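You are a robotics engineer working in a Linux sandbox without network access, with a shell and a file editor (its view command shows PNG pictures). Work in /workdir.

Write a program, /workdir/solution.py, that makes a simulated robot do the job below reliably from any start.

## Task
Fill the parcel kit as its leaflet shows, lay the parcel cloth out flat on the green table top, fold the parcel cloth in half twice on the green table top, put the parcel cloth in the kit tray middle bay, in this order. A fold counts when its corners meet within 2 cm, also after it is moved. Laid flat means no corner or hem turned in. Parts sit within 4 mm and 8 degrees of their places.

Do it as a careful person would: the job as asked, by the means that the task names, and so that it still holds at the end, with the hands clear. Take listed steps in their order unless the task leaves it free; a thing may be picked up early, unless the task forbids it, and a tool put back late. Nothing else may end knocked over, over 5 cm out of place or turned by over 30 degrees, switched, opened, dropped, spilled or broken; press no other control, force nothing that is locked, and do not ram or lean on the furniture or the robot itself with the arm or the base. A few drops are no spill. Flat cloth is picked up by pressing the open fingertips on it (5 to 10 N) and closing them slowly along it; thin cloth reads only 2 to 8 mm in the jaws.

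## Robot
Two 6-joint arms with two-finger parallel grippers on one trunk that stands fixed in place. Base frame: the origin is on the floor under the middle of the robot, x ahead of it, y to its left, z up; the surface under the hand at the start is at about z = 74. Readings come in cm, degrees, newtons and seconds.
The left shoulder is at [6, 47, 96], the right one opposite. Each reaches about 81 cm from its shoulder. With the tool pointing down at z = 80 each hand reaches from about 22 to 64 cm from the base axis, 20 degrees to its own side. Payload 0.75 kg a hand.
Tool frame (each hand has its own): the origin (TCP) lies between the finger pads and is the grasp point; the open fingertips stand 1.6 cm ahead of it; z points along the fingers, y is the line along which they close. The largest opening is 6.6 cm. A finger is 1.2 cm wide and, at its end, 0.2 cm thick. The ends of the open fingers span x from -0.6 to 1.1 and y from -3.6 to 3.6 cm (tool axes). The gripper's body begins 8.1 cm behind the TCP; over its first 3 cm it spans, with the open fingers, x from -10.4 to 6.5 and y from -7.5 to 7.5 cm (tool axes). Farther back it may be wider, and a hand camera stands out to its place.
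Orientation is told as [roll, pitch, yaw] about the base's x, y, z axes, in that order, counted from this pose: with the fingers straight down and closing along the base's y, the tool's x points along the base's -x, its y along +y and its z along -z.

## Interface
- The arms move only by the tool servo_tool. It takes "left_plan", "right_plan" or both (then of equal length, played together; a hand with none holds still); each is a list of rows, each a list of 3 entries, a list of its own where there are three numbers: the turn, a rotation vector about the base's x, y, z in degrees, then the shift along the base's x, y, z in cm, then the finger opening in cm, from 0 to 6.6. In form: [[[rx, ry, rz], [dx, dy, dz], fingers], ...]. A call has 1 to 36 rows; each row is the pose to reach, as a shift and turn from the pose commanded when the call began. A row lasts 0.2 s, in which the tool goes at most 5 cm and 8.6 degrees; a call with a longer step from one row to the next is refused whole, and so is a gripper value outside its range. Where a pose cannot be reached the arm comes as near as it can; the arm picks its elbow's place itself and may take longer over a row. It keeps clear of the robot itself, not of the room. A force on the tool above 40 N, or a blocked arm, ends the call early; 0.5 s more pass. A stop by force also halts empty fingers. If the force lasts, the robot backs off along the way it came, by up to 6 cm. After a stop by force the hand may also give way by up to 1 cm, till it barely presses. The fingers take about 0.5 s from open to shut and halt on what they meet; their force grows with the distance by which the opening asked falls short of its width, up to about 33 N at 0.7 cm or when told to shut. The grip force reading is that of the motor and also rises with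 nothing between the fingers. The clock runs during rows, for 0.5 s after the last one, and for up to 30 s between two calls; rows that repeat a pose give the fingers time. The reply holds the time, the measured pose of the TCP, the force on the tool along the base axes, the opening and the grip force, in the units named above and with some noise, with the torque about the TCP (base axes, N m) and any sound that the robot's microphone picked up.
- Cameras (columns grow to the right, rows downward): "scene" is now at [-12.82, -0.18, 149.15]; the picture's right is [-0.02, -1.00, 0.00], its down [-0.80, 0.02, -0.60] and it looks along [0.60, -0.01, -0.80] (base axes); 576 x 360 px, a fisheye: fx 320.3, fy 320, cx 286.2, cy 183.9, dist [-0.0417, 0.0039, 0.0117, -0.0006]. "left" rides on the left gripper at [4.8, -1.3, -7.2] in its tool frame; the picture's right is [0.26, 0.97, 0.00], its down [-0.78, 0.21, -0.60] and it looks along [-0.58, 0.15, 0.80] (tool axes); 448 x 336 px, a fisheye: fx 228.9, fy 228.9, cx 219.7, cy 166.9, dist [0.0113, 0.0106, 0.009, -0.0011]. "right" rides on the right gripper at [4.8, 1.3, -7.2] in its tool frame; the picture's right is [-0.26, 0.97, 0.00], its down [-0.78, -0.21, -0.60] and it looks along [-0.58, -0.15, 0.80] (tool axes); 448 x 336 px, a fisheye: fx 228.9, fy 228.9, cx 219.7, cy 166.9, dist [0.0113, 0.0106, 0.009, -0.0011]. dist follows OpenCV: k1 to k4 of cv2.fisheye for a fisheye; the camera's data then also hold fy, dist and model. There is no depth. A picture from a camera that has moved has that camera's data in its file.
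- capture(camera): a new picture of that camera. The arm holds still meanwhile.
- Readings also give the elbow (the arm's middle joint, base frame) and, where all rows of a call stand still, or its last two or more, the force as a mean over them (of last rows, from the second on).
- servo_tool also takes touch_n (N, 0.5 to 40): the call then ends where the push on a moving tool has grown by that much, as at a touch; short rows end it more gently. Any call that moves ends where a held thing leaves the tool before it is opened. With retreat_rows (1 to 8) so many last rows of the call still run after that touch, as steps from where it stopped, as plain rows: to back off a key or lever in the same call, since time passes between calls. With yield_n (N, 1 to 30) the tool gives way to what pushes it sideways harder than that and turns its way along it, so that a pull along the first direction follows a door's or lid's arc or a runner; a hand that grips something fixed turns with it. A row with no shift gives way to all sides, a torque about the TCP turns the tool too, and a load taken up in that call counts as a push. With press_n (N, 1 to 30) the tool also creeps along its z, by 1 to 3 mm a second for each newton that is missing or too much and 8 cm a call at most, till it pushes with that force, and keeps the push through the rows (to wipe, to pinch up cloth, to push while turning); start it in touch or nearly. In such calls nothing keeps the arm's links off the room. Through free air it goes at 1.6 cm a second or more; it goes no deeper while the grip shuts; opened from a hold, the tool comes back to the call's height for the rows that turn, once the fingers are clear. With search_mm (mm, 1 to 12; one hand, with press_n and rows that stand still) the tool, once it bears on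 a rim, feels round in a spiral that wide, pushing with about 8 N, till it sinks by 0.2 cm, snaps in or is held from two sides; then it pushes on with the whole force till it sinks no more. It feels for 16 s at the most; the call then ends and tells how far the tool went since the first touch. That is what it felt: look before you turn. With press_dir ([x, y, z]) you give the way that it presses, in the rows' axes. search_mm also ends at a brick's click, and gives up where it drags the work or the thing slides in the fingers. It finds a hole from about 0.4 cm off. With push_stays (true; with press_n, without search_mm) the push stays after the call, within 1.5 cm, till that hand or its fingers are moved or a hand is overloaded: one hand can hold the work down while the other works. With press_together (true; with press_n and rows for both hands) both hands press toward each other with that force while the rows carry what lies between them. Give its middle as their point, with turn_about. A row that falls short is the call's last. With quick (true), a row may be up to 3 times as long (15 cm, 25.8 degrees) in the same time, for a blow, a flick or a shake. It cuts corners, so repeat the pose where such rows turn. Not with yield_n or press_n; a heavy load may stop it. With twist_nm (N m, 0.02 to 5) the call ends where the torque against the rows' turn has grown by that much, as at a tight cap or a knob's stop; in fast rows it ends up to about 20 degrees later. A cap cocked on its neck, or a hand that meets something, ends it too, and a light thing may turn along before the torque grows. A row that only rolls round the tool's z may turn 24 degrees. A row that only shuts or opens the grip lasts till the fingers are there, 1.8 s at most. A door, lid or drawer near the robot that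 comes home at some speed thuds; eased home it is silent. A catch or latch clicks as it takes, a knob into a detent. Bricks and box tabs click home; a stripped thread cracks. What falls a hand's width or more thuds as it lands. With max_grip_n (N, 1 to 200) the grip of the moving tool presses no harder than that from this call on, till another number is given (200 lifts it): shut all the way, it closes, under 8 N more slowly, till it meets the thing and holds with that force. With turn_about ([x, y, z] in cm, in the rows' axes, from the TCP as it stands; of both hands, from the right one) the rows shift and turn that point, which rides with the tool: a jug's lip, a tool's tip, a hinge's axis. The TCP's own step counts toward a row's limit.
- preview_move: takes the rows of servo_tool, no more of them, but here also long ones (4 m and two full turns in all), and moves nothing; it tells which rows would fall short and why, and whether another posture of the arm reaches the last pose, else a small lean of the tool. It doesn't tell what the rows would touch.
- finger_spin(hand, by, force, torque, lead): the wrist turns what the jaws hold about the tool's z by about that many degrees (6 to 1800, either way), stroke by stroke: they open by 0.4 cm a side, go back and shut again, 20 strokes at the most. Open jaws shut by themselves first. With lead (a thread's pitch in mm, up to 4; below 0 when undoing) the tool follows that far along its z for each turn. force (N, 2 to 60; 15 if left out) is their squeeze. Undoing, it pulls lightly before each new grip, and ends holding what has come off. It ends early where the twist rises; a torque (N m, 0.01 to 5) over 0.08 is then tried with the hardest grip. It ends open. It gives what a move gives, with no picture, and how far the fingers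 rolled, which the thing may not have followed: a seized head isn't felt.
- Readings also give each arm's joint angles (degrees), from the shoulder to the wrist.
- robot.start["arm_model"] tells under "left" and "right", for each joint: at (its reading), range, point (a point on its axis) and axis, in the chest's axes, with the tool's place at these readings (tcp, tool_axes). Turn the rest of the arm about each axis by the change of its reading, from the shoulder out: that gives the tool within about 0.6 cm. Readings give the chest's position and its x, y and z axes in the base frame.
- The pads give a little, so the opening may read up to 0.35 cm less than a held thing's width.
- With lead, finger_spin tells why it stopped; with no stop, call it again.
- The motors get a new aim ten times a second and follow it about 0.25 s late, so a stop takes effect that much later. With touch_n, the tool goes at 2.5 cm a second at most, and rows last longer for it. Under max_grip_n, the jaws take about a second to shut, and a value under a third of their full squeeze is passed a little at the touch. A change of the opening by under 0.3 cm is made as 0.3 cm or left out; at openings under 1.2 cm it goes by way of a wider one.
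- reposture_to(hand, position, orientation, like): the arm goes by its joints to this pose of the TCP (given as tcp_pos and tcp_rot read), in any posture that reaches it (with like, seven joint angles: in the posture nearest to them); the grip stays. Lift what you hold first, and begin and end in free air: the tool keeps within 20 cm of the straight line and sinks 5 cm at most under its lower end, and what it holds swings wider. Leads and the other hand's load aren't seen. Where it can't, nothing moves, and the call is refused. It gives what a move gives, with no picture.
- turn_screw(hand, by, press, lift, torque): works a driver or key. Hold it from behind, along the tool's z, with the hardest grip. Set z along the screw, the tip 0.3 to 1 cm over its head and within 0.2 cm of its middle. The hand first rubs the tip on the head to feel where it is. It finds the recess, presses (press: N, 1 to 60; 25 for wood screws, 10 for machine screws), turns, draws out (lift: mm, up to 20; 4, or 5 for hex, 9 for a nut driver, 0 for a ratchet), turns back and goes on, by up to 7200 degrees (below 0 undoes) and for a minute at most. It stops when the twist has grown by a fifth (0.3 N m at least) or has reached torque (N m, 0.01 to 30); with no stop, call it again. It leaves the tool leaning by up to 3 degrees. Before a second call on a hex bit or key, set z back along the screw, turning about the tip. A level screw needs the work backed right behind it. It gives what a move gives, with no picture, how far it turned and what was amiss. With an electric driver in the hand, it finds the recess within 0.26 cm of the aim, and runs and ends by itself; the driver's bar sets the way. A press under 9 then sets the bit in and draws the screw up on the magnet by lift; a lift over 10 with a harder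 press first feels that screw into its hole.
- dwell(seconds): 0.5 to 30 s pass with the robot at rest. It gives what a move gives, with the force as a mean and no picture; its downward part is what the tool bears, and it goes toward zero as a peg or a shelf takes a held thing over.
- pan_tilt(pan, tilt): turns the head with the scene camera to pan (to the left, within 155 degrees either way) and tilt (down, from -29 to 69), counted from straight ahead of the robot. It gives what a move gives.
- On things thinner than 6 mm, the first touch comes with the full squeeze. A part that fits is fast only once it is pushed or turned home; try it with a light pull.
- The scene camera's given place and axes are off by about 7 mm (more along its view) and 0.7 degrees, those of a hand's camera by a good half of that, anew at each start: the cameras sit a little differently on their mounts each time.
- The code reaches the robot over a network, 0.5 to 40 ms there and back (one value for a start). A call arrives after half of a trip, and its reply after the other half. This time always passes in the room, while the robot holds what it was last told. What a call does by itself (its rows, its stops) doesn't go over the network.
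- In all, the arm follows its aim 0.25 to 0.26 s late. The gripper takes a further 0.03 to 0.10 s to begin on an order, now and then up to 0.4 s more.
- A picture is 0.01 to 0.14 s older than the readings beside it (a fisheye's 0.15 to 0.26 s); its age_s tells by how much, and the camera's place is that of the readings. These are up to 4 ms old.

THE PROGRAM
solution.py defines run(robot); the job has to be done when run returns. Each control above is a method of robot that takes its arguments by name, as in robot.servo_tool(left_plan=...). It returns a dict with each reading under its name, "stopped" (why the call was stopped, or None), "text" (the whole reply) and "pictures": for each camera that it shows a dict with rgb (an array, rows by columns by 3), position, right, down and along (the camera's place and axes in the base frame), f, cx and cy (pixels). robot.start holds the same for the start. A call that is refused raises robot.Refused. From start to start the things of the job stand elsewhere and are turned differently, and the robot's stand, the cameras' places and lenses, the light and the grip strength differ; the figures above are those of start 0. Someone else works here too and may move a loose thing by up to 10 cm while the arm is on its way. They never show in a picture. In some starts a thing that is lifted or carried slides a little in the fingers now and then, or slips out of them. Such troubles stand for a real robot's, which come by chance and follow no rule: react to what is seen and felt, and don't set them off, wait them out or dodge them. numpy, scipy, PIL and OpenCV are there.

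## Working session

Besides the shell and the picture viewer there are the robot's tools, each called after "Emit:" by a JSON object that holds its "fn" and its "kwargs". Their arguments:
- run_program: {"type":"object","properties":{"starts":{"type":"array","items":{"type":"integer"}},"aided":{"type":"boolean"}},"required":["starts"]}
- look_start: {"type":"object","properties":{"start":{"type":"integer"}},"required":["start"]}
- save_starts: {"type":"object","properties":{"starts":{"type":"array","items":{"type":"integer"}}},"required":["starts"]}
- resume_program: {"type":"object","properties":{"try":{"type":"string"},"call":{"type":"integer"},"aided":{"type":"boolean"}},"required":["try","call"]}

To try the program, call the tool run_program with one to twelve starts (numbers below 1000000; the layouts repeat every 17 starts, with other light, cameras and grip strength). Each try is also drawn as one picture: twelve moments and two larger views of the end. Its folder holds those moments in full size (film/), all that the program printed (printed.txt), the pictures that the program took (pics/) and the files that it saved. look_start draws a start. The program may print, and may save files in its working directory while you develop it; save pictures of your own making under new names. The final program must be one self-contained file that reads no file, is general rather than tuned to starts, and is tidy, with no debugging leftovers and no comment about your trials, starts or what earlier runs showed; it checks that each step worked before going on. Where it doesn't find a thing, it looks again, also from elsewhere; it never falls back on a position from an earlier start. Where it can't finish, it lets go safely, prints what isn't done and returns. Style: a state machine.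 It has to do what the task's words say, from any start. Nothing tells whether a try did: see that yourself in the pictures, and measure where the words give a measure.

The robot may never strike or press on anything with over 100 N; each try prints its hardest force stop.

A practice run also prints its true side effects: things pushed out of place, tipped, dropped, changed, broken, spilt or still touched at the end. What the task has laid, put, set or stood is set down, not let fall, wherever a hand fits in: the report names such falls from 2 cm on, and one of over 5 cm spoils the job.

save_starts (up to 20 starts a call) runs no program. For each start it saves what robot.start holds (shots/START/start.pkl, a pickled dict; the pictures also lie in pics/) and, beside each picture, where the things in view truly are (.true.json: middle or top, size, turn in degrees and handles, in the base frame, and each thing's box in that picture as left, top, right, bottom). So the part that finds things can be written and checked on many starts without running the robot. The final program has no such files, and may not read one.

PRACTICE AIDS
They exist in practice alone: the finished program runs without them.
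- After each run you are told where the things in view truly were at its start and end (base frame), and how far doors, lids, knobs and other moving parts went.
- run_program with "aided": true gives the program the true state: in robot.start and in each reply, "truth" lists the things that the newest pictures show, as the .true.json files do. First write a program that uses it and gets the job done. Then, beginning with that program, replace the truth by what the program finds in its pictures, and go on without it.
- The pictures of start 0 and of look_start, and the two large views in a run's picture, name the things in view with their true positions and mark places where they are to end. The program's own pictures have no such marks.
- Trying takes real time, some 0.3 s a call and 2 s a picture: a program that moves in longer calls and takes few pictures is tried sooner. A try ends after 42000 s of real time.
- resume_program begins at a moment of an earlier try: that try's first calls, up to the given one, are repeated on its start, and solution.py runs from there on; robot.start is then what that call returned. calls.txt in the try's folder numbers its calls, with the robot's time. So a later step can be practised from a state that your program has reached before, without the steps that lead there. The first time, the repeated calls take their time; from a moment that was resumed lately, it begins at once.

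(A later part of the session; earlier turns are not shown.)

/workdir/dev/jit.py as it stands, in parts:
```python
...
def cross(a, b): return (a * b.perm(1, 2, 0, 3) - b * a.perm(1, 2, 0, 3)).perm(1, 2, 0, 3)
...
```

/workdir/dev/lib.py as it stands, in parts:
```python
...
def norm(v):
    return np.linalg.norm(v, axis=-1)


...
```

```bash
cd /workdir
wc dev/jit.py dev/sim.py dev/prim.py dev/strat.py; cat dev/sim.py dev/prim.py
```

```text
   83   556  3934 dev/jit.py
  216  2967 16760 dev/sim.py
   26   213  1418 dev/prim.py
  186  2915 16399 dev/strat.py
  511  6651 38511 total
"""Offline cloth model (dev only). Table at z=0, cm, vertex mass 1."""
import sys, numpy as np, cv2; sys.path.insert(0, '/workdir/dev')
from jit import *
import jit
from scipy.spatial.transform import Rotation as Ro, Slerp
X, Y, Z = np.eye(3); G = 650.; DT = 2e-4; SUB = 15; NAR = 4; TICK = DT * SUB * NAR
def unit(v): return v / np.linalg.norm(v)
def rz(a): return Ro.from_rotvec(np.radians(a) * Z).as_matrix()
def rv(v): return Ro.from_rotvec(np.radians(v)).as_matrix()
def tool(closing, pitch=0, heel=0):
    "fingers down, closing along this heading; pitch leans the fingers' direction toward closing-90; heel lowers the +closing finger"
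    return rz(closing - 90) @ rv(-pitch * Y) @ rv(-heel * X) @ np.diag([-1., 1, -1])
class Hand:
    def __init__(h, p): h.p = np.array(p, float); h.R = tool(90); h.w = 4.; h.dz = 0; h.dw = 0; h.F = np.zeros(3); h.grip = 0; h.roll = 0; h.stuck = None
    @property
    def tip(h): return h.p + h.dz * Z
    def verts(h):
        w = max(h.w + h.dw, 0); out = []
        for s in (1, -1):
            out += [(x, s * (w / 2 + t), 0) for x, t in ((-.7, 0), (.7, 0), (.7, .2), (-.7, .2))]
            out += [(x, s * (w / 2 + t), -6.6) for x, t in ((-2.8, 0), (3., 0), (3., 2.4), (-2.8, 2.4))]
        return h.tip + np.array(out) @ (h.R @ rv(h.roll * X)).T
BOX = [(0, 1, 2), (0, 2, 3)] + [t for k in range(4) for t in ((k, (k + 1) % 4, 4 + (k + 1) % 4), (k, 4 + (k + 1) % 4, 4 + k))]
class Sim:
    def __init__(s, nx=19, ny=26, leg=1.3, shear=.05, mut=.45, muc=.8, muf=1.6, gap=.36, alt=False):
        s.nx, s.ny = nx, ny; n = s.n = nx * ny; s.NEWTON = 1.5e5
        s.rest = np.array([(x, y, 0) for x in np.linspace(-14.5, 14.5, nx) for y in np.linspace(-20.3, 20.3, ny)])
        I = np.arange(n).reshape(nx, ny); s.I = I; s.corners = [I[0, -1], I[-1, -1], I[-1, 0], I[0, 0]]; T = []
        for i in range(nx - 1):
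            for j in range(ny - 1):
                a, b, c, d = I[i, j], I[i + 1, j], I[i + 1, j + 1], I[i, j + 1]
                T += [(a, b, d), (b, c, d)] if alt and (i + j) % 2 else [(a, b, c), (a, c, d)]
        s.nt = len(T); T += [tuple(n + 8 * f + np.array(t)) for f in range(4) for t in BOX]; s.T = T = np.array(T)
        opp = {}
        for t in T:
            for k in range(3): opp.setdefault(tuple(sorted((t[k], t[k - 1]))), []).append(t[k - 2])
        E = np.array(sorted(opp)); ne = (E[:, 0] < n).sum(); N = n + 32
        def rec(*cols): return np.ascontiguousarray(np.repeat(np.stack(cols, 1).astype(float)[..., None], 4, -1))
        d = s.rest[E[:ne, 0]] - s.rest[E[:ne, 1]]; diag = np.abs(d[:, 0] * d[:, 1]) > .1
        ED = rec(E[:ne, 0], E[:ne, 1], np.linalg.norm(d, axis=1), np.where(diag, 3e6 * shear, 3e6))
        area = 29 * 40.6 / (nx - 1) / (ny - 1); B = leg ** 3 * G / area; H = []
        for (a, b), o in opp.items():
            if a < n and len(o) == 2:
                p = s.rest[[a, b, *o]]; cot = lambda u, v: u @ v / np.linalg.norm(np.cross(u, v))
                c01, c02, c03, c04 = cot(p[1] - p[0], p[2] - p[0]), cot(p[1] - p[0], p[3] - p[0]), cot(p[0] - p[1], p[2] - p[1]), cot(p[0] - p[1], p[3] - p[1])
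                H.append([a, b, *o, *(np.array([c03 + c04, c01 + c02, -c01 - c03, -c02 - c04]) * np.sqrt(B / area))])
        HI = rec(*np.array(H).T)
        P = s.P = np.zeros((N, 9, 4)); P[:n, 4] = 0; P[n:, 4] = 1     # x, v, f, table spring, kinematic, force sum
        EE = rec(E[:, 0], E[:, 1]); TT = rec(*T.T); bE = np.zeros((len(E), 2, 4)); bT = np.zeros((len(T), 2, 4))
        CV = np.zeros((30000, 5, 4)); CE = np.zeros((60000, 5, 4)); K = np.zeros((30000, 13, 4))
        s.SP = SP = np.zeros((N * len(T) + len(E) ** 2, 2, 4)); ncv, nce, nk, now = var(), var(), var(), var(); s.counts = ncv, nce, nk; s.now = now
        M = .8; W = (1, 1, 1, 0)
        def vt(r):
            p, a, b, c = (Row(P, r[k])[0] for k in range(4)); u, v, q = b - a, c - a, p - a
            uu, uv, vv, qu, qv = u @ u, u @ v, v @ v, q @ u, q @ v; inv = 1 / (uu * vv - uv * uv + 1e-9)
            l, m = (vv * qu - uv * qv) * inv, (uu * qv - uv * qu) * inv
            return l, m, q - u * l - v * m, vmin(vmin(l, m), 1 - l - m)
        def ee(r):
            a, b, c, d = (Row(P, r[k])[0] for k in range(4)); u, v, q = b - a, d - c, a - c
            uu, uv, vv, qu, qv = u @ u, u @ v, v @ v, q @ u, q @ v
            l = clip((uv * qv - vv * qu) / (uu * vv - uv * uv + 1e-7), 0, 1); m = clip((uv * l + qv) / vv, 0, 1); l = clip((uv * m - qu) / uu, 0, 1)
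            return l, m, q + u * l - v * m
        @compiled
        def broad():
            for A, bb, k in ((EE, bE, 2), (TT, bT, 3)):
                for i in loop(0, len(A)):
                    r = Row(A, i); ps = [Row(P, r[j])[0] for j in range(k)]; b = Row(bb, i)
                    b[0] = vmin(vmin(ps[0], ps[1]), ps[-1]) - (gap + M) / 2 * (1 if k == 2 else 2); b[1] = vmax(vmax(ps[0], ps[1]), ps[-1]) + (gap + M) / 2 * (1 if k == 2 else 2)
            ncv.set(0); nce.set(0)
            for i in loop(0, N):
                p = Row(P, i)[0]; lim = var(len(T))
                with less(n - .5, i): lim.set(s.nt)
                for j in loop(0, lim):
                    b = Row(bT, j)
                    with allless(b[0], p), allless(p, b[1]):
                        t = Row(TT, j); c = Row(CV, ncv); c[0] = i; c[1] = t[0]; c[2] = t[1]; c[3] = t[2]; c[4] = i * len(T) + j
                        z = (t[0] - i) * (t[1] - i) * (t[2] - i)
                        with less(.5, z * z):
                            l, m, d, ins = vt(c)
                            with less(-.5, ins), less(d @ d, (gap + M) ** 2), less(ncv, len(CV) - 1): ncv.set(ncv + 1)
            for i in loop(0, int(ne)):
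                a = Row(bE, i); lo, hi = a[0], a[1]; e = Row(EE, i); e0, e1 = e[0], e[1]
                for j in loop(i + 1, len(E)):
                    b = Row(bE, j)
                    with allless(b[0], hi), allless(lo, b[1]):
                        t = Row(EE, j); t0, t1 = t[0], t[1]; z = (t0 - e0) * (t0 - e1) * (t1 - e0) * (t1 - e1)
                        with less(.5, z * z):
                            c = Row(CE, nce); c[0] = e0; c[1] = e1; c[2] = t0; c[3] = t1; c[4] = i * len(E) + j + N * len(T)
                            d = ee(c)[2]
                            with less(d @ d, (gap + M) ** 2), less(nce, len(CE) - 1): nce.set(nce + 1)
        def add(c, ws, d, share):
            dist = sqrt(d @ d + 1e-12); kin = vmax(Row(P, c[0])[4], Row(P, c[3])[4]); reach = gap + kin * (.2 - gap)
            with less(dist, reach + .14), less(nk, len(K) - 1):
                k = Row(K, nk); nk.set(nk + 1)
                for j in range(4): k[j] = c[j]; k[4 + j] = ws[j]
                k[8] = d / dist; k[9] = reach; k[10] = muc + kin * (muf - muc); k[11] = c[4]; k[12] = (2e6 + kin * 2.5e6) * share
                sp = Row(SP, c[4]); old = sp[0]
                with less(old[3], now - 1.5): sp[0] = 0
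                with less(now - 1.5, old[3]), less(sp[1] @ k[8], -.5), less(dist, .25), less(.5, C(share)): k[8] = -k[8]
                sp[0] = sp[0] * W + now * (0, 0, 0, 1); sp[1] = k[8]
        @compiled
        def advance():
            for _ in loop(0, NAR):
                nk.set(0); now.set(now + 1)
                for i in loop(0, ncv):
                    c = Row(CV, i); l, m, d, ins = vt(c)
                    with less(0, ins): add(c, (1, l + m - 1, -l, -m), d, 1)
                for i in loop(0, nce):
                    c = Row(CE, i); l, m, d = ee(c)
                    add(c, (1 - l, l, m - 1, -m), d, clip(l * (1 - l) * 50, .3, 1) * clip(m * (1 - m) * 50, .3, 1))
                for i in loop(0, N): Row(P, i)[6] = 0
                for i in loop(0, nk):
                    k = Row(K, i)
                    for j in range(4): p = Row(P, k[j]); w = k[4 + j]; p[6] = p[6] + vmax(w, -w) * k[12] * (1 - p[4])
                for i in loop(0, nk):
                    k = Row(K, i); ls = [Row(P, k[j])[6] * k[4 + j] for j in range(4)]; ls = [vmax(l, -l) for l in ls]
                    k[12] = k[12] * vmin(1, 1.6e7 / ((ls[0] + ls[1]) + (ls[2] + ls[3]) + 1))
                for _ in loop(0, SUB):
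                    for i in loop(0, int(ne)):
                        e = Row(ED, i); a, b = Row(P, e[0]), Row(P, e[1]); d = b[0] - a[0]; L = sqrt(d @ d); d = d * (1 / L)
                        f = d * ((L - e[2] + ((b[1] - a[1]) @ d) * 1e-4) * e[3]); a[2] = a[2] + f; b[2] = b[2] - f
                    for i in loop(0, len(HI)):
                        h = Row(HI, i); ps = [Row(P, h[j]) for j in range(4)]; ws = [h[4 + j] for j in range(4)]
                        ts = [(p[0] + p[1] * .02) * w for p, w in zip(ps, ws)]; t = (ts[0] + ts[1]) + (ts[2] + ts[3])
                        for p, w in zip(ps, ws): p[2] = p[2] - t * w
                    for i in loop(0, nk):
                        k = Row(K, i); ps = [Row(P, k[j]) for j in range(4)]; ws = [k[4 + j] for j in range(4)]; nn = k[8]
                        ts = [p[0] * w for p, w in zip(ps, ws)]; pen = k[9] - ((ts[0] + ts[1]) + (ts[2] + ts[3])) @ nn
                        with less(0, pen):
                            ts = [p[1] * w for p, w in zip(ps, ws)]; v = (ts[0] + ts[1]) + (ts[2] + ts[3]); vn = v @ nn
                            fn = vmax(pen - vn * 1.2e-4, 0); sp = Row(SP, k[11]); old = sp[0]; u = old * W + v * DT; u = u - nn * (u @ nn)
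                            ft = u + (v - nn * vn) * 1e-4; r = vmin(k[10] * fn / sqrt(ft @ ft + 1e-18), 1); sp[0] = u * r + old * (0, 0, 0, 1)
                            f = (nn * fn - ft * r) * k[12]
                            for p, w in zip(ps, ws): p[2] = p[2] + f * w
                    for i in loop(0, n):
                        p = Row(P, i); x, v = p[0], p[1]; f = var(p[2] + (0, 0, -G, 0) - v * 2.); pen = p[5] - x[2]
                        with less(0, pen):
                            fn = vmax(pen - v[2] * 1.2e-4, 0); u = (p[3] + v * DT) * (1, 1, 0, 0); r = vmin(mut * fn / sqrt(u @ u + 1e-18), 1); u = u * r; p[3] = u
                            f.set(f + (fn * (0, 0, 1, 0) - u) * 5e6)
                        v = v + f * DT; v = v * vmin(150 / sqrt(v @ v + 1e-9), 1); v = v + (p[8] - v) * p[7]; p[1] = v; p[0] = x + v * DT; p[2] = 0
                    for i in loop(n, N):
                        p = Row(P, i); p[0] = p[0] + p[1] * DT; p[5] = p[5] + p[2]; p[2] = 0
        s.broad, s.advance = broad, advance; s.flat()
    @property
    def x(s): return s.P[:s.n, 0, :3]
    @property
    def c(s): return s.x[s.corners].copy()
    def flat(s, centre=(0, 0), yaw=0): s.put(s.rest @ rz(yaw).T + (*centre, .12))
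    def put(s, x):
        s.P[:, :4] = 0; s.now.value[:] += 9; s.x[:] = x; s.P[:s.n, 5] = .12 + np.random.uniform(0, .07, (s.n, 1)); s.hands = [Hand((0, 60, 30)), Hand((0, -60, 30))]; s.L, s.R = s.hands; s.place(); s.film = []
    def place(s): s.P[s.n:, 0, :3] = np.vstack([h.verts() for h in s.hands])
    def tick(s):
        n = s.n; s.P[n:, 1, :3] = (np.vstack([h.verts() for h in s.hands]) - s.P[n:, 0, :3]) / TICK
        s.P[:n, 7] = 0
        for h in s.hands:
            if h.w > -.1: h.stuck = None
            elif h.w < -.5 and h.stuck is None:
                q = (s.x - h.tip) @ h.R; m = (q[:, 2] < .1) & (q[:, 2] > -3) & (np.abs(q[:, 0]) < 1.) & (np.abs(q[:, 1]) < 1.2); h.stuck = np.flatnonzero(m), q[m]
            if h.stuck is not None: i, q = h.stuck; s.P[i, 7] = .05; s.P[i, 8, :3] = (h.tip + q @ h.R.T - s.x[i]) / TICK
        s.P[n:, 5] = 0; s.broad(); s.advance()
        for k, h in enumerate(s.hands):
            q = s.P[n + 16 * k:n + 16 * k + 16]; f = q[:, 5, :3] / (SUB * NAR); f[:, 2] += np.maximum(-q[:, 0, 2], 0) * 3e6
            h.F = f.sum(0) / s.NEWTON; y = h.R[:, 1]; h.grip = (f[:8].sum(0) - f[8:].sum(0)) @ y / 2 / s.NEWTON
            h.dz += np.clip((h.F[2] - h.dz * 12) / 220, -.06, .1); h.dw = max(0, -h.w, h.dw + np.clip((h.grip - min(h.dw * 14, 6.5)) / 200, -.06, .15))
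            h.roll += np.clip((np.cross(q[:, 0, :3] - h.tip, f).sum(0) @ h.R[:, 0] / s.NEWTON - h.roll * 12) / 40, -.3, .3)
    def wait(s, t):
        for _ in range(int(t / TICK)): s.tick()
    def jump(s, h, p, R=None, w=None):
        h.p = np.array(p, float); h.R = h.R if R is None else R; h.w = h.w if w is None else w; h.dz = h.dw = h.roll = 0; s.place()
    def move(s, goals, v=14., vw=7.):
        "goals: hand -> (p, R, w), any of them None"
        st = {h: (h.p.copy(), h.R.copy(), h.w) for h in goals}
        g = {h: [a if b is None else b for a, b in zip(st[h], (*goals[h], None, None))] for h in goals}
        rot = {h: Ro.from_matrix(g[h][1] @ st[h][1].T).as_rotvec() for h in goals}
        t = max(max(np.linalg.norm(g[h][0] - st[h][0]) / v, np.linalg.norm(rot[h]) / 1.6, abs(g[h][2] - st[h][2]) / vw) for h in goals)
        m = max(int(t / TICK), 1)
        for u in np.arange(1, m + 1) / m:
            for h in goals: h.p = st[h][0] + u * (g[h][0] - st[h][0]); h.R = Ro.from_rotvec(u * rot[h]).as_matrix() @ st[h][1]; h.w = st[h][2] + u * (g[h][2] - st[h][2])
            s.tick()
    def gaps(s):
        c = s.c; d = lambda a, b: round(float(np.linalg.norm(c[a] - c[b])), 1)
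        return dict(d01=d(0, 1), d32=d(3, 2), d03=d(0, 3), d12=d(1, 2), d02=d(0, 2), d13=d(1, 3))
    def tangles(s):
        from scipy.spatial import cKDTree
        x = s.x; T = s.T[:s.nt]; E = np.unique(np.sort(np.vstack([T[:, [0, 1]], T[:, [1, 2]], T[:, [2, 0]]]), 1), axis=0)
        pr = cKDTree(x[E].mean(1)).sparse_distance_matrix(cKDTree(x[T].mean(1)), 2.6, output_type='ndarray'); e, t = E[pr['i']], T[pr['j']]
        ok = ~(e[:, :, None] == t[:, None]).any((1, 2)); e, t = x[e[ok]], x[t[ok]]; A = np.stack([t[:, 1] - t[:, 0], t[:, 2] - t[:, 0], e[:, 0] - e[:, 1]], -1)
        ok = np.abs(np.linalg.det(A)) > 1e-6; u = np.linalg.solve(A[ok], (e[:, 0] - t[:, 0])[ok][..., None])[..., 0]
        return int(((u > 0).all(1) & (u[:, 0] + u[:, 1] < 1) & (u[:, 2] < 1)).sum())
    def snap(s, name=''): s.film.append((name + (' T%d' % s.tangles()), s.P[:, 0, :3].copy()))
    def draw(s, x, name, centre, az, el, span, size):
        d = -np.array([np.cos(np.radians(el)) * np.cos(np.radians(az)), np.cos(np.radians(el)) * np.sin(np.radians(az)), np.sin(np.radians(el))])
        r = unit(np.cross(d, Z)); u = np.cross(d, r); w, h = size; k = w / span; q = (x - centre) @ np.array([r, u, d]).T * (k, k, 1) + (w / 2, h / 2, 0)
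        im = np.zeros((h, w, 3), np.uint8); im[:] = (60, 110, 70); zb = np.full((h, w), 1e9); light = unit(np.array([-.4, .5, 1]) - .6 * d)
        for i, t in enumerate(s.T):
            a = q[t]; lo, hi = np.maximum(a[:, :2].min(0).astype(int), 0), np.minimum(a[:, :2].max(0).astype(int) + 1, (w, h))
            if (hi <= lo).any() or abs(np.linalg.det(np.c_[a[:, :2], np.ones(3)])) < 1e-3: continue
            gx, gy = np.meshgrid(np.arange(lo[0], hi[0]), np.arange(lo[1], hi[1])); b = np.stack([gx, gy, np.ones_like(gx)], -1) @ np.linalg.inv(np.c_[a[:, :2], np.ones(3)])
            z = b @ a[:, 2]; Zb = zb[lo[1]:hi[1], lo[0]:hi[0]]; m = (b.min(-1) >= 0) & (z < Zb); nrm = unit(np.cross(x[t[1]] - x[t[0]], x[t[2]] - x[t[0]]))
            sh = .4 + .6 * abs(nrm @ light); I = im[lo[1]:hi[1], lo[0]:hi[0]]
            if i >= s.nt: m &= (gx + gy) % 2 == 0; I[m] = 90 * sh; continue
            I[m] = np.array((245, 230, 200) if nrm @ d < 0 else (170, 200, 250)) * sh; Zb[m] = z[m]
            edge = np.abs(b @ s.rest[t][:, :2]); I[m & ((edge[..., 0] > 14.35) | (edge[..., 1] > 20.15))] = (200, 30, 30)
        for j, c in enumerate(s.corners): cv2.putText(im, str(j), tuple(q[c, :2].astype(int)), 0, .4, (0, 0, 0), 1)
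        cv2.putText(im, name, (3, 12), 0, .4, (255, 255, 0), 1); return im
    def show(s, centre=(0, 0, 3), az=215, el=30, span=55, size=(400, 260), cols=4, film=None, path='/workdir/pics/a.png'):
        ims = [s.draw(x, name, np.array(centre), az, el, span, size) for name, x in film or s.film]; ims += [ims[0] * 0] * (-len(ims) % cols)
        cv2.imwrite(path, np.vstack([np.hstack(ims[i:i + cols]) for i in range(0, len(ims), cols)])[..., ::-1])
    def folded(s, x, axis, at, r=.6, lift=0):
        "folds the part with coordinate > at over (rough start state)"
        x = x.copy(); u = x[:, axis] - at + np.pi * r / 2; h = x[:, 2] - .12; a = np.clip(u / r, 0, np.pi); m = u > 0
        x[m, axis] = (at - np.pi * r / 2 + (r - h) * np.sin(a) - np.maximum(u - np.pi * r, 0))[m]; x[m, 2] = (.12 + r - (r - h) * np.cos(a))[m]; return x
if __name__ == '__main__':
    import time
    s = Sim(); t = time.time(); s.put(s.folded(s.x, 0, 0)); s.wait(1); print(time.time() - t, s.x[:, 2].max(), s.c.round(2), [v.value[0] for v in s.counts])
    t = time.time(); s.put(s.folded(s.x, 1, 0, 2.2)); s.wait(1); print(time.time() - t, s.x[:, 2].max(), s.c.round(2), [v.value[0] for v in s.counts], np.abs(s.P[:s.n, 1]).max())
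from sim import *
def hd(v): return np.degrees(np.arctan2(v[1], v[0]))
def vec(a): return np.array([np.cos(np.radians(a)), np.sin(np.radians(a)), 0])
def press(s, goals, F=8, z=.3):
    "goals: hand -> (xy point, R or None); goes down until pressing with F"
    s.move({h: (np.r_[p[:2], min(h.p[2], z + 1.2)], R) for h, (p, R) in goals.items()})
    s.move({h: (np.r_[p[:2], z - F / 12], R) for h, (p, R) in goals.items()}, 5); s.wait(.1)
def pinch(s, goals, F=8, z=.3, up=2.):
    "goals: hand -> (point, R, opening, draw)"
    for h, (p, R, w, d) in goals.items(): s.jump(h, np.r_[p[:2], 3.5], R, w)
    press(s, {h: g[:2] for h, g in goals.items()}, F, z)
    s.move({h: (h.p + g[3], None, -.7) for h, g in goals.items()}); s.wait(.15)
    s.move({h: (np.r_[h.p[:2], up],) for h in goals}, 8)
def through(s, ways, v=14, name=None):
    "ways: hand -> list of (p, R)"
    for k, st in enumerate(zip(*ways.values())):
        s.move(dict(zip(ways, st)), v)
        if name: s.snap(f'{name}{k}')
def rise(s, hs, z=7): s.move({h: (np.r_[h.p[:2], z],) for h in hs}, 18)
def away(s):
    for h, y in zip(s.hands, (60, -60)): s.jump(h, (0, y, 30))
def width(h): return round(h.w + h.dw, 2)
def caught(s, h):
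    "number of separate patches of cloth in the jaws"
    if h.stuck is None or not len(h.stuck[0]): return 0
    r = s.rest[h.stuck[0]]; D = np.linalg.norm(r[:, None] - r, axis=-1); return 2 if D.max() > 8 else 1
```

```bash
cd /workdir && cat dev/strat.py; cat dev/s3.py; for r in 014 015 016 017; do grep -h "TRUE look" runs/${r}_start*/log.txt; done | python3 -c "
import sys,re,numpy as np
for l in sys.stdin:
    v=[float(x) for x in re.findall(r'-?\d+\.?\d*',l.split('look')[1])]; C=np.array(v[:12]).reshape(4,3); d=np.linalg.norm(C-np.roll(C,-1,0),axis=1)
    if v[12]>.95 and d[::2].min()>27.8 and d[1::2].min()>39.5: print('%.2f'%v[12],d.round(1),'diag02-13 %.2f'%(np.linalg.norm(C[0]-C[2])-np.linalg.norm(C[1]-C[3])),'cw' if np.cross(C[1]-C[0],C[2]-C[1])[2]<0 else 'ccw',(C[:,2]-74.1).round(1))
"
```

```text
from prim import *
import itertools, multiprocessing as mp, time
rng = np.random.default_rng()
def N(sd): return np.r_[rng.normal(0, sd, 2), 0]
class Ear:
    def __init__(e, tip, along, across, angle, margins):
        e.tip, e.along, e.across = tip * (1, 1, 0), along, across; e.start = e.tip + margins[0] * along + margins[1] * across
        e.way = np.cos(np.radians(angle)) * along + np.sin(np.radians(angle)) * across
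    def at(e, d): return e.start + d * e.way
def T(way, lean=np.zeros(3), heel=0): return rv(lean) @ tool(hd(way), 0, heel + rng.normal(0, .5))
def ears(s, tips, along, P):
    across = unit((tips[0] - tips[1]) * (1, 1, 0)); along = np.cross(across, Z) * np.sign(np.cross(across, Z) @ along)
    return {h: Ear(t, along, a, ang, m) for h, t, a, ang, m in zip(s.hands, tips, (-across, across), P['ang'], P['m']) if ang is not None}
def wipe(s, es, depth=4.3, heel=1.5, F=6, z=.7, w=6.6):
    for h, e in es.items(): s.jump(h, e.at(depth) + 4.5 * Z, T(e.way, heel=heel), 0.05)
    press(s, {h: (h.p, None) for h in es}, F, z); s.move({h: (h.p - w / 2 * e.way, None, w) for h, e in es.items()}, vw=6); rise(s, es, 5); s.wait(.1); away(s)
def cached(s, name, make):
    import os; f = '/tmp/state_%s_%d_%d.npy' % (name, s.nx, s.tag)
    if not os.path.exists(f): np.save(f, make())
    return np.load(f)
def once(s, short):
    "once folded by a simulated crease-lift, length along x, crease at +y"
    def make():
        for k in range(6):
            CL(s, dict(ys=(-13, 13) if short else (-15, 15), w=5., heel=35, short=short), 1); s.wait(.5); s.put(s.x.copy()); s.wait(.3)
            if score(s, 1) < .9 and s.tangles() == 0: break
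        print('start', s.tag, short, k, score(s, 1)); x = s.x.copy(); x[:, :2] -= (x.max(0) + x.min(0))[:2] / 2; return x @ rz(90).T
    return cached(s, 'once%d' % short, make)
def start(s, layers, short=False):
    "cloth with its length along x; gives the corner ids (held end left/right, tail left/right) or -1 for a crease end"
    if layers == 1:
        s.flat((0, 0), 0 if not short else 90)
    else:
        s.put(once(s, short)); s.wait(.1)
def quad(s):
    "left/right tips of the +x end and of the -x end (outline)"
    x = s.x[s.x[:, 2] < 1.5]; f = lambda d: x[(x @ d).argmax()] * (1, 1, 0)
    return np.array([f(X + Y), f(X - Y)]), np.array([f(-X + Y), f(-X - Y)])
def fan(s): c = s.c; return [round(float(v), 1) for v in (c - c.mean(0))[np.argsort(c[:, 2])][:, :2].T.ravel()]
def trail(s, p0, aw, H, P, z):
    dr = P.get('drag', 4); hl = P.get('heel', 0); R0 = {h: h.R for h in p0}; tu = P.get('bow', .09)
    for u in (1, .75, .5, .25, .1): s.move({h: (p + ((H + dr) * u - tu * H * np.sin(np.pi * u)) * aw + (H * u + .7 + z * (1 - u)) * Z, rv(hl * (1 - u) / .9 * np.cross(aw, Z)) @ R0[h]) for h, p in p0.items()}, 12)
def CL(s, P, layers, tries=0):
    start(s, layers, P.get('short', False)); tips, tail = quad(s); mid = np.vstack([tips, tail]).mean(0) + P.get('bias', 0) * X; w = P['w']; Ln = (tips - tail)[:, 0].mean(); hs = dict(zip(s.hands[::-1], P['ys']))
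    p0 = {h: mid + y * Y + N(.2) for h, y in hs.items()}; pinch(s, {h: (p, T(X), w, 0 * X) for h, p in p0.items()}, P.get('F', 9), .35 * layers); s.snap('pinched ' + str([float(width(h)) for h in hs])); H = Ln / 2 - w / 2
    if caught(s, s.R) < layers and tries < 3: return CL(s, P, layers, tries + 1)
    s.move({h: (p + (H + 3) * Z,) for h, p in p0.items()}); s.wait(.5); s.snap('hang'); c = s.c; log = ['t%d' % tries]
    trail(s, {h: p + (H + 4) * X for h, p in p0.items()}, -X, H, P, .35 * layers); s.move({h: (np.r_[h.p[:2], .7 * layers + .3],) for h in hs}, 8); s.snap('landed')
    s.move({h: (None, None, 3.) for h in hs}); s.move({h: (h.p + P.get('out', 3) * X + 2.5 * Z,) for h in hs}); rise(s, hs); s.wait(.3); away(s); s.snap('up')
    return log + [score(s, layers)]
def packet(s):
    "twice folded, tips at (-x,-y), length along x"
    if not hasattr(s, 'pk'):
        s.flat(); s.put(s.folded(s.x, 0, 0) @ rz(90).T); s.wait(.4); x = s.x.copy(); x[:, 2] = np.minimum(x[:, 2], 1.0); y = s.folded(x, 0, 0, 1.2)
        top = x[:, 0] > 2; y[top, 0] += np.clip((x[top, 0] - 2) / 8, 0, 1) * (x[top, 0] + y[top, 0]) * -1; s.put(y); s.wait(1.); s.pk = s.x.copy()
    s.put(s.pk); s.wait(.05)
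def ST(s, P, layers):
    packet(s); log = [score(s, 2)]; h = s.R; tip = s.c.mean(0) * (1, 1, 0); lo, hi = s.x.min(0) * (1, 1, 0), s.x.max(0) * (1, 1, 0); mid = (lo + hi) / 2
    p = tip + np.r_[P['at'], 0] + N(.2); way = vec(P['way']); w = P['w']; draw = P.get('draw', 0) * w / 2 * way; s.snap('start')
    pinch(s, {h: (p, T(way), w, draw)}, P.get('F', 10), 1.3, 3.5); s.snap('pinched %.2f' % width(h)); log.append(score(s, 2)); p0 = h.p * (1, 1, 0); aw = unit(mid - p0)
    H = ((s.pk - p0) @ aw).max(); s.move({h: (p0 + .4 * H * aw + .55 * H * Z,)}); s.move({h: (p0 + (H + 3) * aw + (H + 4) * Z,)}, 20); s.wait(.5); s.snap('hang'); log.append(score(s, 2))
    dr = P.get('drag', 4)
    for u in (1, .75, .5, .25, .1): s.move({h: (p0 + ((H + dr) * u - .09 * H * np.sin(np.pi * u)) * aw + (H * u + .7 + 1.3 * (1 - u)) * Z,)}, 12)
    s.snap('low'); rel = P.get('rel', 'undo')
    if rel == 'undo': press(s, {h: (p0, None)}, 6, 1.3); log.append(score(s, 2)); s.snap('landed'); s.move({h: (h.p - draw, None, w)}, vw=6)
    else: s.move({h: (p0 + rel[0] * Z,)}, 8); log.append(score(s, 2)); s.snap('landed'); s.move({h: (h.p - draw * rel[1] / w, None, rel[1])}, vw=6)
    rise(s, [h]); s.wait(.2); away(s); s.snap('up'); es = {h: Ear(tip, X, Y, 45, (0, 0))}
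    return log + finish(s, es, P, 2, [])
def finish(s, es, P, layers, log):
    log.append(score(s, layers))
    for k, wp in enumerate(P.get('wipes', ())):
        wipe(s, {h: Ear(e.tip + N(.2), e.along, e.across, wp[0], wp[1]) for h, e in es.items()}, *wp[2:], z=.35 * 2 * layers); s.snap('wipe%d' % k); log.append(score(s, layers))
    return log
def score(s, layers):
    c = s.c[:, :2]; D = np.linalg.norm(c[:, None] - c, axis=-1)
    if layers == 2: return round(float(max(D[0, 1], D[2, 3], D[0, 3], D[1, 2])), 1)
    return round(float(min(max(D[0, 1], D[2, 3]), max(D[0, 3], D[1, 2]))), 1)
def take(s, P, layers, tries=0):
    start(s, layers, P.get('short', False)); tips, tail = quad(s); es = ears(s, tips + [N(.2), N(.2)], -X, P); w = P['w']; Ln = (tips - tail)[:, 0].mean()
    pinch(s, {h: (e.at(w / 2), T(e.way, P.get('pitch', (0, 0))[0] * Y), w, w / 2 * e.way) for h, e in es.items()}, 8, .35 * layers); s.snap('pinched ' + str([float(width(h)) for h in es]))
    if (caught(s, s.R) < layers or not all(caught(s, h) for h in es)) and tries < 3: return take(s, P, layers, tries + 1)
    return es, tips, tail, w, Ln
def seen_tail(s, side):
    x = s.x[(s.x[:, 2] < 1.0)]; f = lambda d: x[(x @ d).argmax()] * (1, 1, 0) + N(.2)
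    return np.array([f(side * X + Y), f(side * X - Y)])
def U(s, P, layers):
    es, tips, tail, w, Ln = take(s, P, layers); p0 = {h: h.p * (1, 1, 0) for h in es}; hem = np.mean([(e.at(w) - e.tip) @ e.along for e in es.values()]); H = Ln - hem
    dr = P.get('drag', 4.5); stops = [(-.35 * H, .5 * H), (-.6 * H, H + 3), (-.6 * H, H + .7 + P.get('up', 0)), (-.6 * H - dr - .22 * H - 1.3, .78 * H), (-.6 * H - dr - Ln / 2 - 1.5, H - Ln / 2 + .5)]
    for k, (a, b) in enumerate(stops):
        s.move({h: (p0[h] + a * X + b * Z,) for h in es}, 20 if k < 2 else 12)
        if k == 1: s.wait(.7); s.snap('hang')
    s.snap('tail'); ts = ears(s, seen_tail(s, 1), -X, P); land = {h: e.at(w) for h, e in ts.items()}; p1 = {h: h.p.copy() for h in es}
    for u in (.72, .48, .25): s.move({h: (land[h] + Z + (p1[h] - land[h] - Z) * (u - .1 * np.sin(np.pi * u) * X) + P.get('arc', 1.5) * Z * np.sin(np.pi * u),) for h in es}, 12)
    s.snap('over'); z = .35 * 2 * layers
    if P.get('rel', 'undo') == 'undo':
        s.move({h: (land[h] + (z + 1) * Z,) for h in es}, 10); press(s, {h: (land[h], None) for h in es}, 6, z); s.snap('landed')
        s.move({h: (h.p - w / 2 * e.way, None, w) for h, e in ts.items()}, vw=6)
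    else:
        s.move({h: (land[h] + (z + P['rel'][0]) * Z,) for h in es}, 10); s.snap('landed'); g = P['rel'][1]
        s.move({h: (h.p - g / 2 * e.way, None, g) for h, e in ts.items()}, vw=6)
    s.snap('opened'); rise(s, es); s.wait(.2); away(s); s.snap('up'); return finish(s, ts, P, layers, [])
def F(s, P, layers):
    es, tips, tail, w, Ln = take(s, P, layers); ts = ears(s, tail + [N(.2), N(.2)], X, P); z = .35 * 2 * layers; pa, pb = P.get('pitch', (0, 0))
    hem = np.mean([(e.at(w) - e.tip) @ e.along for e in es.values()]); r = Ln / 2 - hem; R0 = {h: rv(-pa * Y) @ h.R for h in es}; p0 = {h: h.p * (1, 1, 0) for h in es}
    land = {h: e.at(w) + P.get('back', 0) * X for h, e in ts.items()}; spin = {h: P.get('spin', 1) * ((hd(-ts[h].way) - hd(e.way) + 90) % 180 - 90) for h, e in es.items()}
    for h in es:
        if abs(P['ang'][s.hands.index(h)] - 45) < 1: spin[h] = P.get('spin', 1) * (-90 if h is s.L else 90)
    heel = {h: P.get('heel', 0) * np.cross(e.way, Z) for h, e in ts.items()}; hu = lambda h, u: rv(heel[h] * np.clip(u * 1.3, 0, 1))
    for u in (.2, .4, .6, .8, .92):
        a = np.pi * u; s.move({h: (p0[h] + (land[h] - p0[h]) * (1 - np.cos(a)) / 2 + (z + .5 + P.get('arc', .8) * r * np.sin(a)) * Z, hu(h, u) @ rv((pa + u * (pb - pa)) * Y) @ rz(u * spin[h]) @ R0[h]) for h in es})
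        if u == .6: s.snap('over')
    up, g = P.get('rel', (.3, 4)); s.move({h: (land[h] + (z + up) * Z, hu(h, 1) @ rv(pb * Y) @ rz(spin[h]) @ R0[h]) for h in es}, 8); s.snap('landed')
    s.move({h: (h.p + g / 2 * (rv(heel[h]) @ e.way) * (P.get('heel', 0) > 0), None, g) for h, e in ts.items()}); s.wait(.2); s.snap('opened'); o = P.get('out', (0, 6)); s.move({h: (h.p - o[0] * e.way + o[1] * Z,) for h, e in ts.items()}, 10); rise(s, es, 8); s.wait(.2); away(s); s.snap('up')
    return finish(s, ts, P, layers, [])
MODELS = [dict(), dict(leg=1.7, nx=21, ny=29), dict(leg=1.1, nx=17, ny=24, shear=.02, muc=1.), dict(leg=1.5, alt=True, shear=.1, mut=.6)]
SIM = None
def job(a):
    global rng
    f, P, layers, seed = a; rng.bit_generator.state = np.random.default_rng(seed).bit_generator.state; np.random.seed(seed); s = SIM
    out = f(s, P, layers); return out, s.film, s.c
def bench(cases, models=(0, 1), reps=2, films=False):
    "cases: (f, P, layers)"
    def work(q, ms):
        global SIM
        for m in ms:
            SIM = Sim(**MODELS[m]); SIM.tag = m
            for i, c in enumerate(cases):
                for r in range(reps): q.put((i, m, r, job((*c, 100 * m + r))))
            SIM = None; jit.keep.clear(); jit.top = 0; jit.consts.clear()
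    q = mp.Queue(); ps = [mp.Process(target=work, args=(q, models[k::2])) for k in (0, 1)]; [p.start() for p in ps]; t = time.time()
    res = {}
    for _ in range(len(cases) * len(models) * reps): i, m, r, o = q.get(timeout=900); res[i, m, r] = o
    for i, c in enumerate(cases): print(i, c[0].__name__, c[2], c[1], '\n   ', ' | '.join(' '.join('>'.join(map(str, res[i, m, r][0])) for r in range(reps)) for m in models))
    print('%.0f s' % (time.time() - t)); import pickle; pickle.dump(res, open('/workdir/dev/bench.pkl', 'wb'))
def view(keys, frames=slice(None), **kw):
    import pickle; res = pickle.load(open('/workdir/dev/bench.pkl', 'rb')); ims = []; sims = {}
    for key in keys:
        s = sims.get(key[1]) or Sim(**MODELS[key[1]]); sims[key[1]] = s; o, film, c = res[key]
        centre = kw.get('centre', c.mean(0)); size = kw.get('size', (320, 220)); fr = film[frames] if isinstance(frames, slice) else [film[k] for k in frames]
        ims.append(np.hstack([s.draw(x, f'{key} {n}', centre + kw.get('off', 0), kw.get('az', 215), kw.get('el', 35), kw.get('span', 30), size) for n, x in fr]))
    w = max(i.shape[1] for i in ims); cv2.imwrite('/workdir/pics/a.png', np.vstack([np.pad(i, ((0, 0), (0, w - i.shape[1]), (0, 0))) for i in ims])[..., ::-1])
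def VR(e, pitch, flip):
    "closing across the diagonal, hand leaning outward"
    shut = unit(e.across - e.along); return rv(pitch * np.cross(e.way, Z)) @ T(shut)
def V(s, P, layers, tries=0):
    start(s, layers, P.get('short', False)); tips, tail = quad(s); Q = dict(ang=P.get('ang', (45, 45)), m=((0, 0), (0, 0))); w = P['w']; d = P['d']; z = .35 * 2 * layers
    es = ears(s, tips + [N(.2), N(.2)], -X, Q); ts = ears(s, tail + [N(.2), N(.2)], X, Q); pa, pb = P.get('pitch', (0, 0)); x0 = s.c
    pinch(s, {h: (e.at(d), VR(e, pa, 0), w, 0 * X) for h, e in es.items()}, 8, .35 * layers); s.snap('pinched ' + str([caught(s, h) for h in es]))
    if (caught(s, s.R) < layers or not all(caught(s, h) for h in es)) and tries < 3: return V(s, P, layers, tries + 1)
    p0 = {h: h.p * (1, 1, 0) for h in es}; land = {h: e.at(P.get('land', d)) for h, e in ts.items()}; r = (p0[s.R] - land[s.R])[0] / 2
    sl = {h: Slerp([0, 1], Ro.from_matrix([h.R, VR(e, pb, 1)])) for h, e in ts.items()}; t = P.get('taut', 0)
    for u in (.2, .4, .6, .8, .92):
        a = np.pi * u; s.move({h: (p0[h] + (land[h] - p0[h]) * (1 - np.cos(a)) / 2 + (z + .5 + P.get('arc', .8) * r * np.sin(a)) * Z - t * ts[h].across, sl[h](u).as_matrix()) for h in es})
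        if u == .6: s.snap('over')
    up, g = P.get('rel', (.3, 4)); s.move({h: (land[h] + (z + up) * Z - t * ts[h].across, sl[h](1).as_matrix()) for h in es}, 8); s.snap('landed')
    s.move({h: (None, None, g) for h in es}); s.wait(.2); s.snap('opened'); o = P.get('out', (3, 3)); s.move({h: (h.p - o[0] * e.way + o[1] * Z,) for h, e in ts.items()}, 10); rise(s, es, 8); s.wait(.2); away(s); s.snap('up')
    r = finish(s, ts, P, layers, []); c = s.c; off = lambda k, e: '(%.1f,%.1f)' % ((c[k] - e.tip) @ e.along, (c[k] - e.tip) @ e.across); mv = np.argsort(x0[:, 0])[2:]
    return ['t%d' % tries] + r + [''.join(off(k, ts[s.R] if layers == 2 or x0[k, 1] < 0 else ts[s.L]) for k in mv[np.argsort(x0[mv, 2 if layers == 2 else 1])])]
def gather(s, P, sx=-1):
    "abuts the end hems against the outer finger near the corners, lets go without undoing"
    h = s.R; c = s.c; x = (c[:, 0] * sx).max() * sx; y = np.median(c[:, 1]) + P.get('gy', 2.); w = 6.5; way = -sx * X; g = P.get('gw', 2.5)
    s.jump(h, (x - sx * (w / 2 - .6), y, 4.5), T(way), w); press(s, {h: (h.p, None)}, 8, .7); s.move({h: (h.p - (w - g) / 2 * way, None, g)}); s.wait(.1); s.snap('gathered'); rise(s, [h]); s.wait(.3); away(s); s.snap('left')
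    return score(s, 2)
def rel(s): c = s.c; c = c[np.argsort(c[:, 2])]; return ' '.join('%.1f,%.1f' % tuple(p[:2] - c[0, :2]) for p in c[1:]).join('[]')
def GA(s, P, layers):
    r = P['f'](s, P, layers); r.append(rel(s))
    if score(s, 2) < 6: r.append(gather(s, P))
    return r
def CE(s, P, layers, tries=0):
    "crease-lift by the side edges, closing across the strip"
    start(s, layers, P.get('short', False)); tips, tail = quad(s); mid = np.vstack([tips, tail]).mean(0) + P.get('bias', 0) * X; w = P['w']; Ln = (tips - tail)[:, 0].mean(); half = (tips[0] - tips[1] + tail[0] - tail[1])[1] / 4
    g = {s.R: (mid - (half - w / 2) * Y + N(.2), T(Y), w, w / 2 * Y), s.L: (mid + (half - 1.5) * Y + N(.2), T(X), 5., 0 * X)}; pinch(s, g, 9, .35 * layers); s.snap('pinched'); hs = list(g)
    if caught(s, s.R) < layers and tries < 3: return CE(s, P, layers, tries + 1)
    p0 = {h: h.p * (1, 1, 0) for h in hs}; H = Ln / 2 - 1; s.move({h: (p + (H + 3) * Z,) for h, p in p0.items()}); s.wait(.5); s.snap('hang')
    trail(s, {h: p + (H + 4) * X for h, p in p0.items()}, -X, H, P, .35 * layers); s.move({h: (np.r_[h.p[:2], .7 * layers + .3],) for h in hs}, 8); s.snap('landed')
    s.move({h: (None, None, 3.) for h in hs}); s.move({h: (h.p + 3 * X + 2.5 * Z,) for h in hs}); rise(s, hs); s.wait(.3); away(s); s.snap('up')
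    return ['t%d' % tries, score(s, layers)]
def IDEAL(s, P, layers):
    "edge grips on both corners"
    start(s, layers, P.get('short', False)); tips, tail = quad(s); p0 = {}; land = {}
    for h, t, l, a in zip(s.hands, tips, tail, (-Y, Y)):
        p0[h] = t - 1.5 * X + 1.2 * a; land[h] = l + 1.5 * X + 1.2 * a; s.jump(h, p0[h] + 40 * Z, np.eye(3), -.7); i = np.flatnonzero((np.abs(s.x - t)[:, :2] < 2).all(1)); h.stuck = i, s.x[i] - h.tip
    r = (p0[s.R] - land[s.R])[0] / 2
    for u in (.1, .2, .3, .4, .5, .6, .7, .8, .92, 1):
        a = np.pi * u; R = rv(-135 * u * Y); s.move({h: (p0[h] + (land[h] - p0[h]) * (1 - np.cos(a)) / 2 + (.8 * r * np.sin(a) + 1.5 * u) * Z + 40 * R @ Z, R) for h in p0}, 60)
    s.snap('landed'); away(s); s.L.w = s.R.w = 3; s.wait(.5); s.snap('up'); return [score(s, layers)]
from strat import *
one=dict(w=5.5,ang=(None,0),m=((0,0),(0,4.5))); W=[(0,(0,2.5),11),(0,(0,2.5),5.5)]
bench([(GA,dict(f=IDEAL),2),(GA,dict(f=IDEAL,short=True),2),(GA,dict(f=CE,w=5.5),2),(GA,dict(f=CE,w=5.5,short=True),2),
(GA,dict(f=F,wipes=W,**one),2),(GA,dict(f=F,wipes=W,heel=40,out=(4,4),**one),2),
(GA,dict(f=F,wipes=W,w=5.5,ang=(0,0),m=((0,1.5),(0,1.5)),heel=40,out=(4,4)),2),
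(GA,dict(f=U,**one),2),(GA,dict(f=U,w=5.5,ang=(0,0),m=((0,1.5),(0,1.5))),2),(GA,dict(f=U,w=5.5,ang=(0,0),m=((0,1.5),(0,1.5)),short=True),2),
(GA,dict(f=CL,ys=(-9,8.5),w=6.2,heel=35,short=True,bias=-1.),2),(GA,dict(f=CL,ys=(-6,5.5),w=6.2,heel=35,bias=-1.),2)],reps=1,models=(0,1,2,3))
0.98 [28.3 41.6 28.5 40.6] diag02-13 1.43 cw [0.4 0.  0.  0.1]
0.97 [28.1 40.  29.3 41.4] diag02-13 0.55 cw [0.7 0.  0.6 0. ]
0.97 [28.9 40.5 29.4 40.5] diag02-13 -0.45 cw [0.2 0.  0.7 0. ]
0.96 [28.4 39.8 29.  41.1] diag02-13 0.86 cw [0.8 0.  0.8 0. ]
0.96 [28.5 41.4 29.2 40.1] diag02-13 2.01 cw [0.6 0.7 0.4 0.1]
0.96 [28.1 41.5 29.1 40.3] diag02-13 -0.28 cw [-1.  0.  0.  0.]
0.97 [28.9 40.6 29.2 40.8] diag02-13 0.38 cw [0.  0.  0.7 0.3]
0.97 [28.9 40.6 29.2 40.8] diag02-13 0.38 cw [0.  0.  0.7 0.3]
0.97 [28.9 40.6 29.2 40.8] diag02-13 0.38 cw [0.  0.  0.7 0.3]
0.97 [28.9 40.6 29.2 40.8] diag02-13 0.38 cw [0.  0.  0.7 0.3]
0.97 [28.9 40.6 29.2 40.8] diag02-13 0.38 cw [0.  0.  0.7 0.3]
0.97 [28.7 41.3 29.3 40.8] diag02-13 1.60 cw [ 0.5  0.   0.  -0.1]
0.99 [28.8 41.4 29.7 41.2] diag02-13 0.43 cw [0.3 0.2 0.5 0. ]
0.98 [28.3 41.5 29.5 40.3] diag02-13 -1.41 cw [1.3 0.2 0.5 0. ]
0.99 [28.2 41.  29.4 40.9] diag02-13 -1.61 cw [1.3 0.3 0.6 0. ]
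0.99 [28.2 40.9 29.4 40.9] diag02-13 -1.19 cw [1.2 0.4 0.5 0. ]
0.98 [28.3 40.5 29.4 41.5] diag02-13 0.45 cw [0.4 0.2 0.7 0.1]
0.98 [27.9 40.2 29.4 40.7] diag02-13 1.94 cw [0.6 0.  0.7 0.5]
0.96 [28.9 41.6 28.9 39.9] diag02-13 0.08 cw [0.5 0.  0.  0.8]
0.98 [29.  40.6 29.2 41.3] diag02-13 -0.49 cw [0.4 0.  0.5 0. ]
0.98 [28.3 39.8 29.4 41.3] diag02-13 0.77 cw [0.4 2.3 0.5 0. ]
0.98 [29.2 40.7 29.3 41.2] diag02-13 1.49 cw [0.9 0.  0.6 0. ]
```

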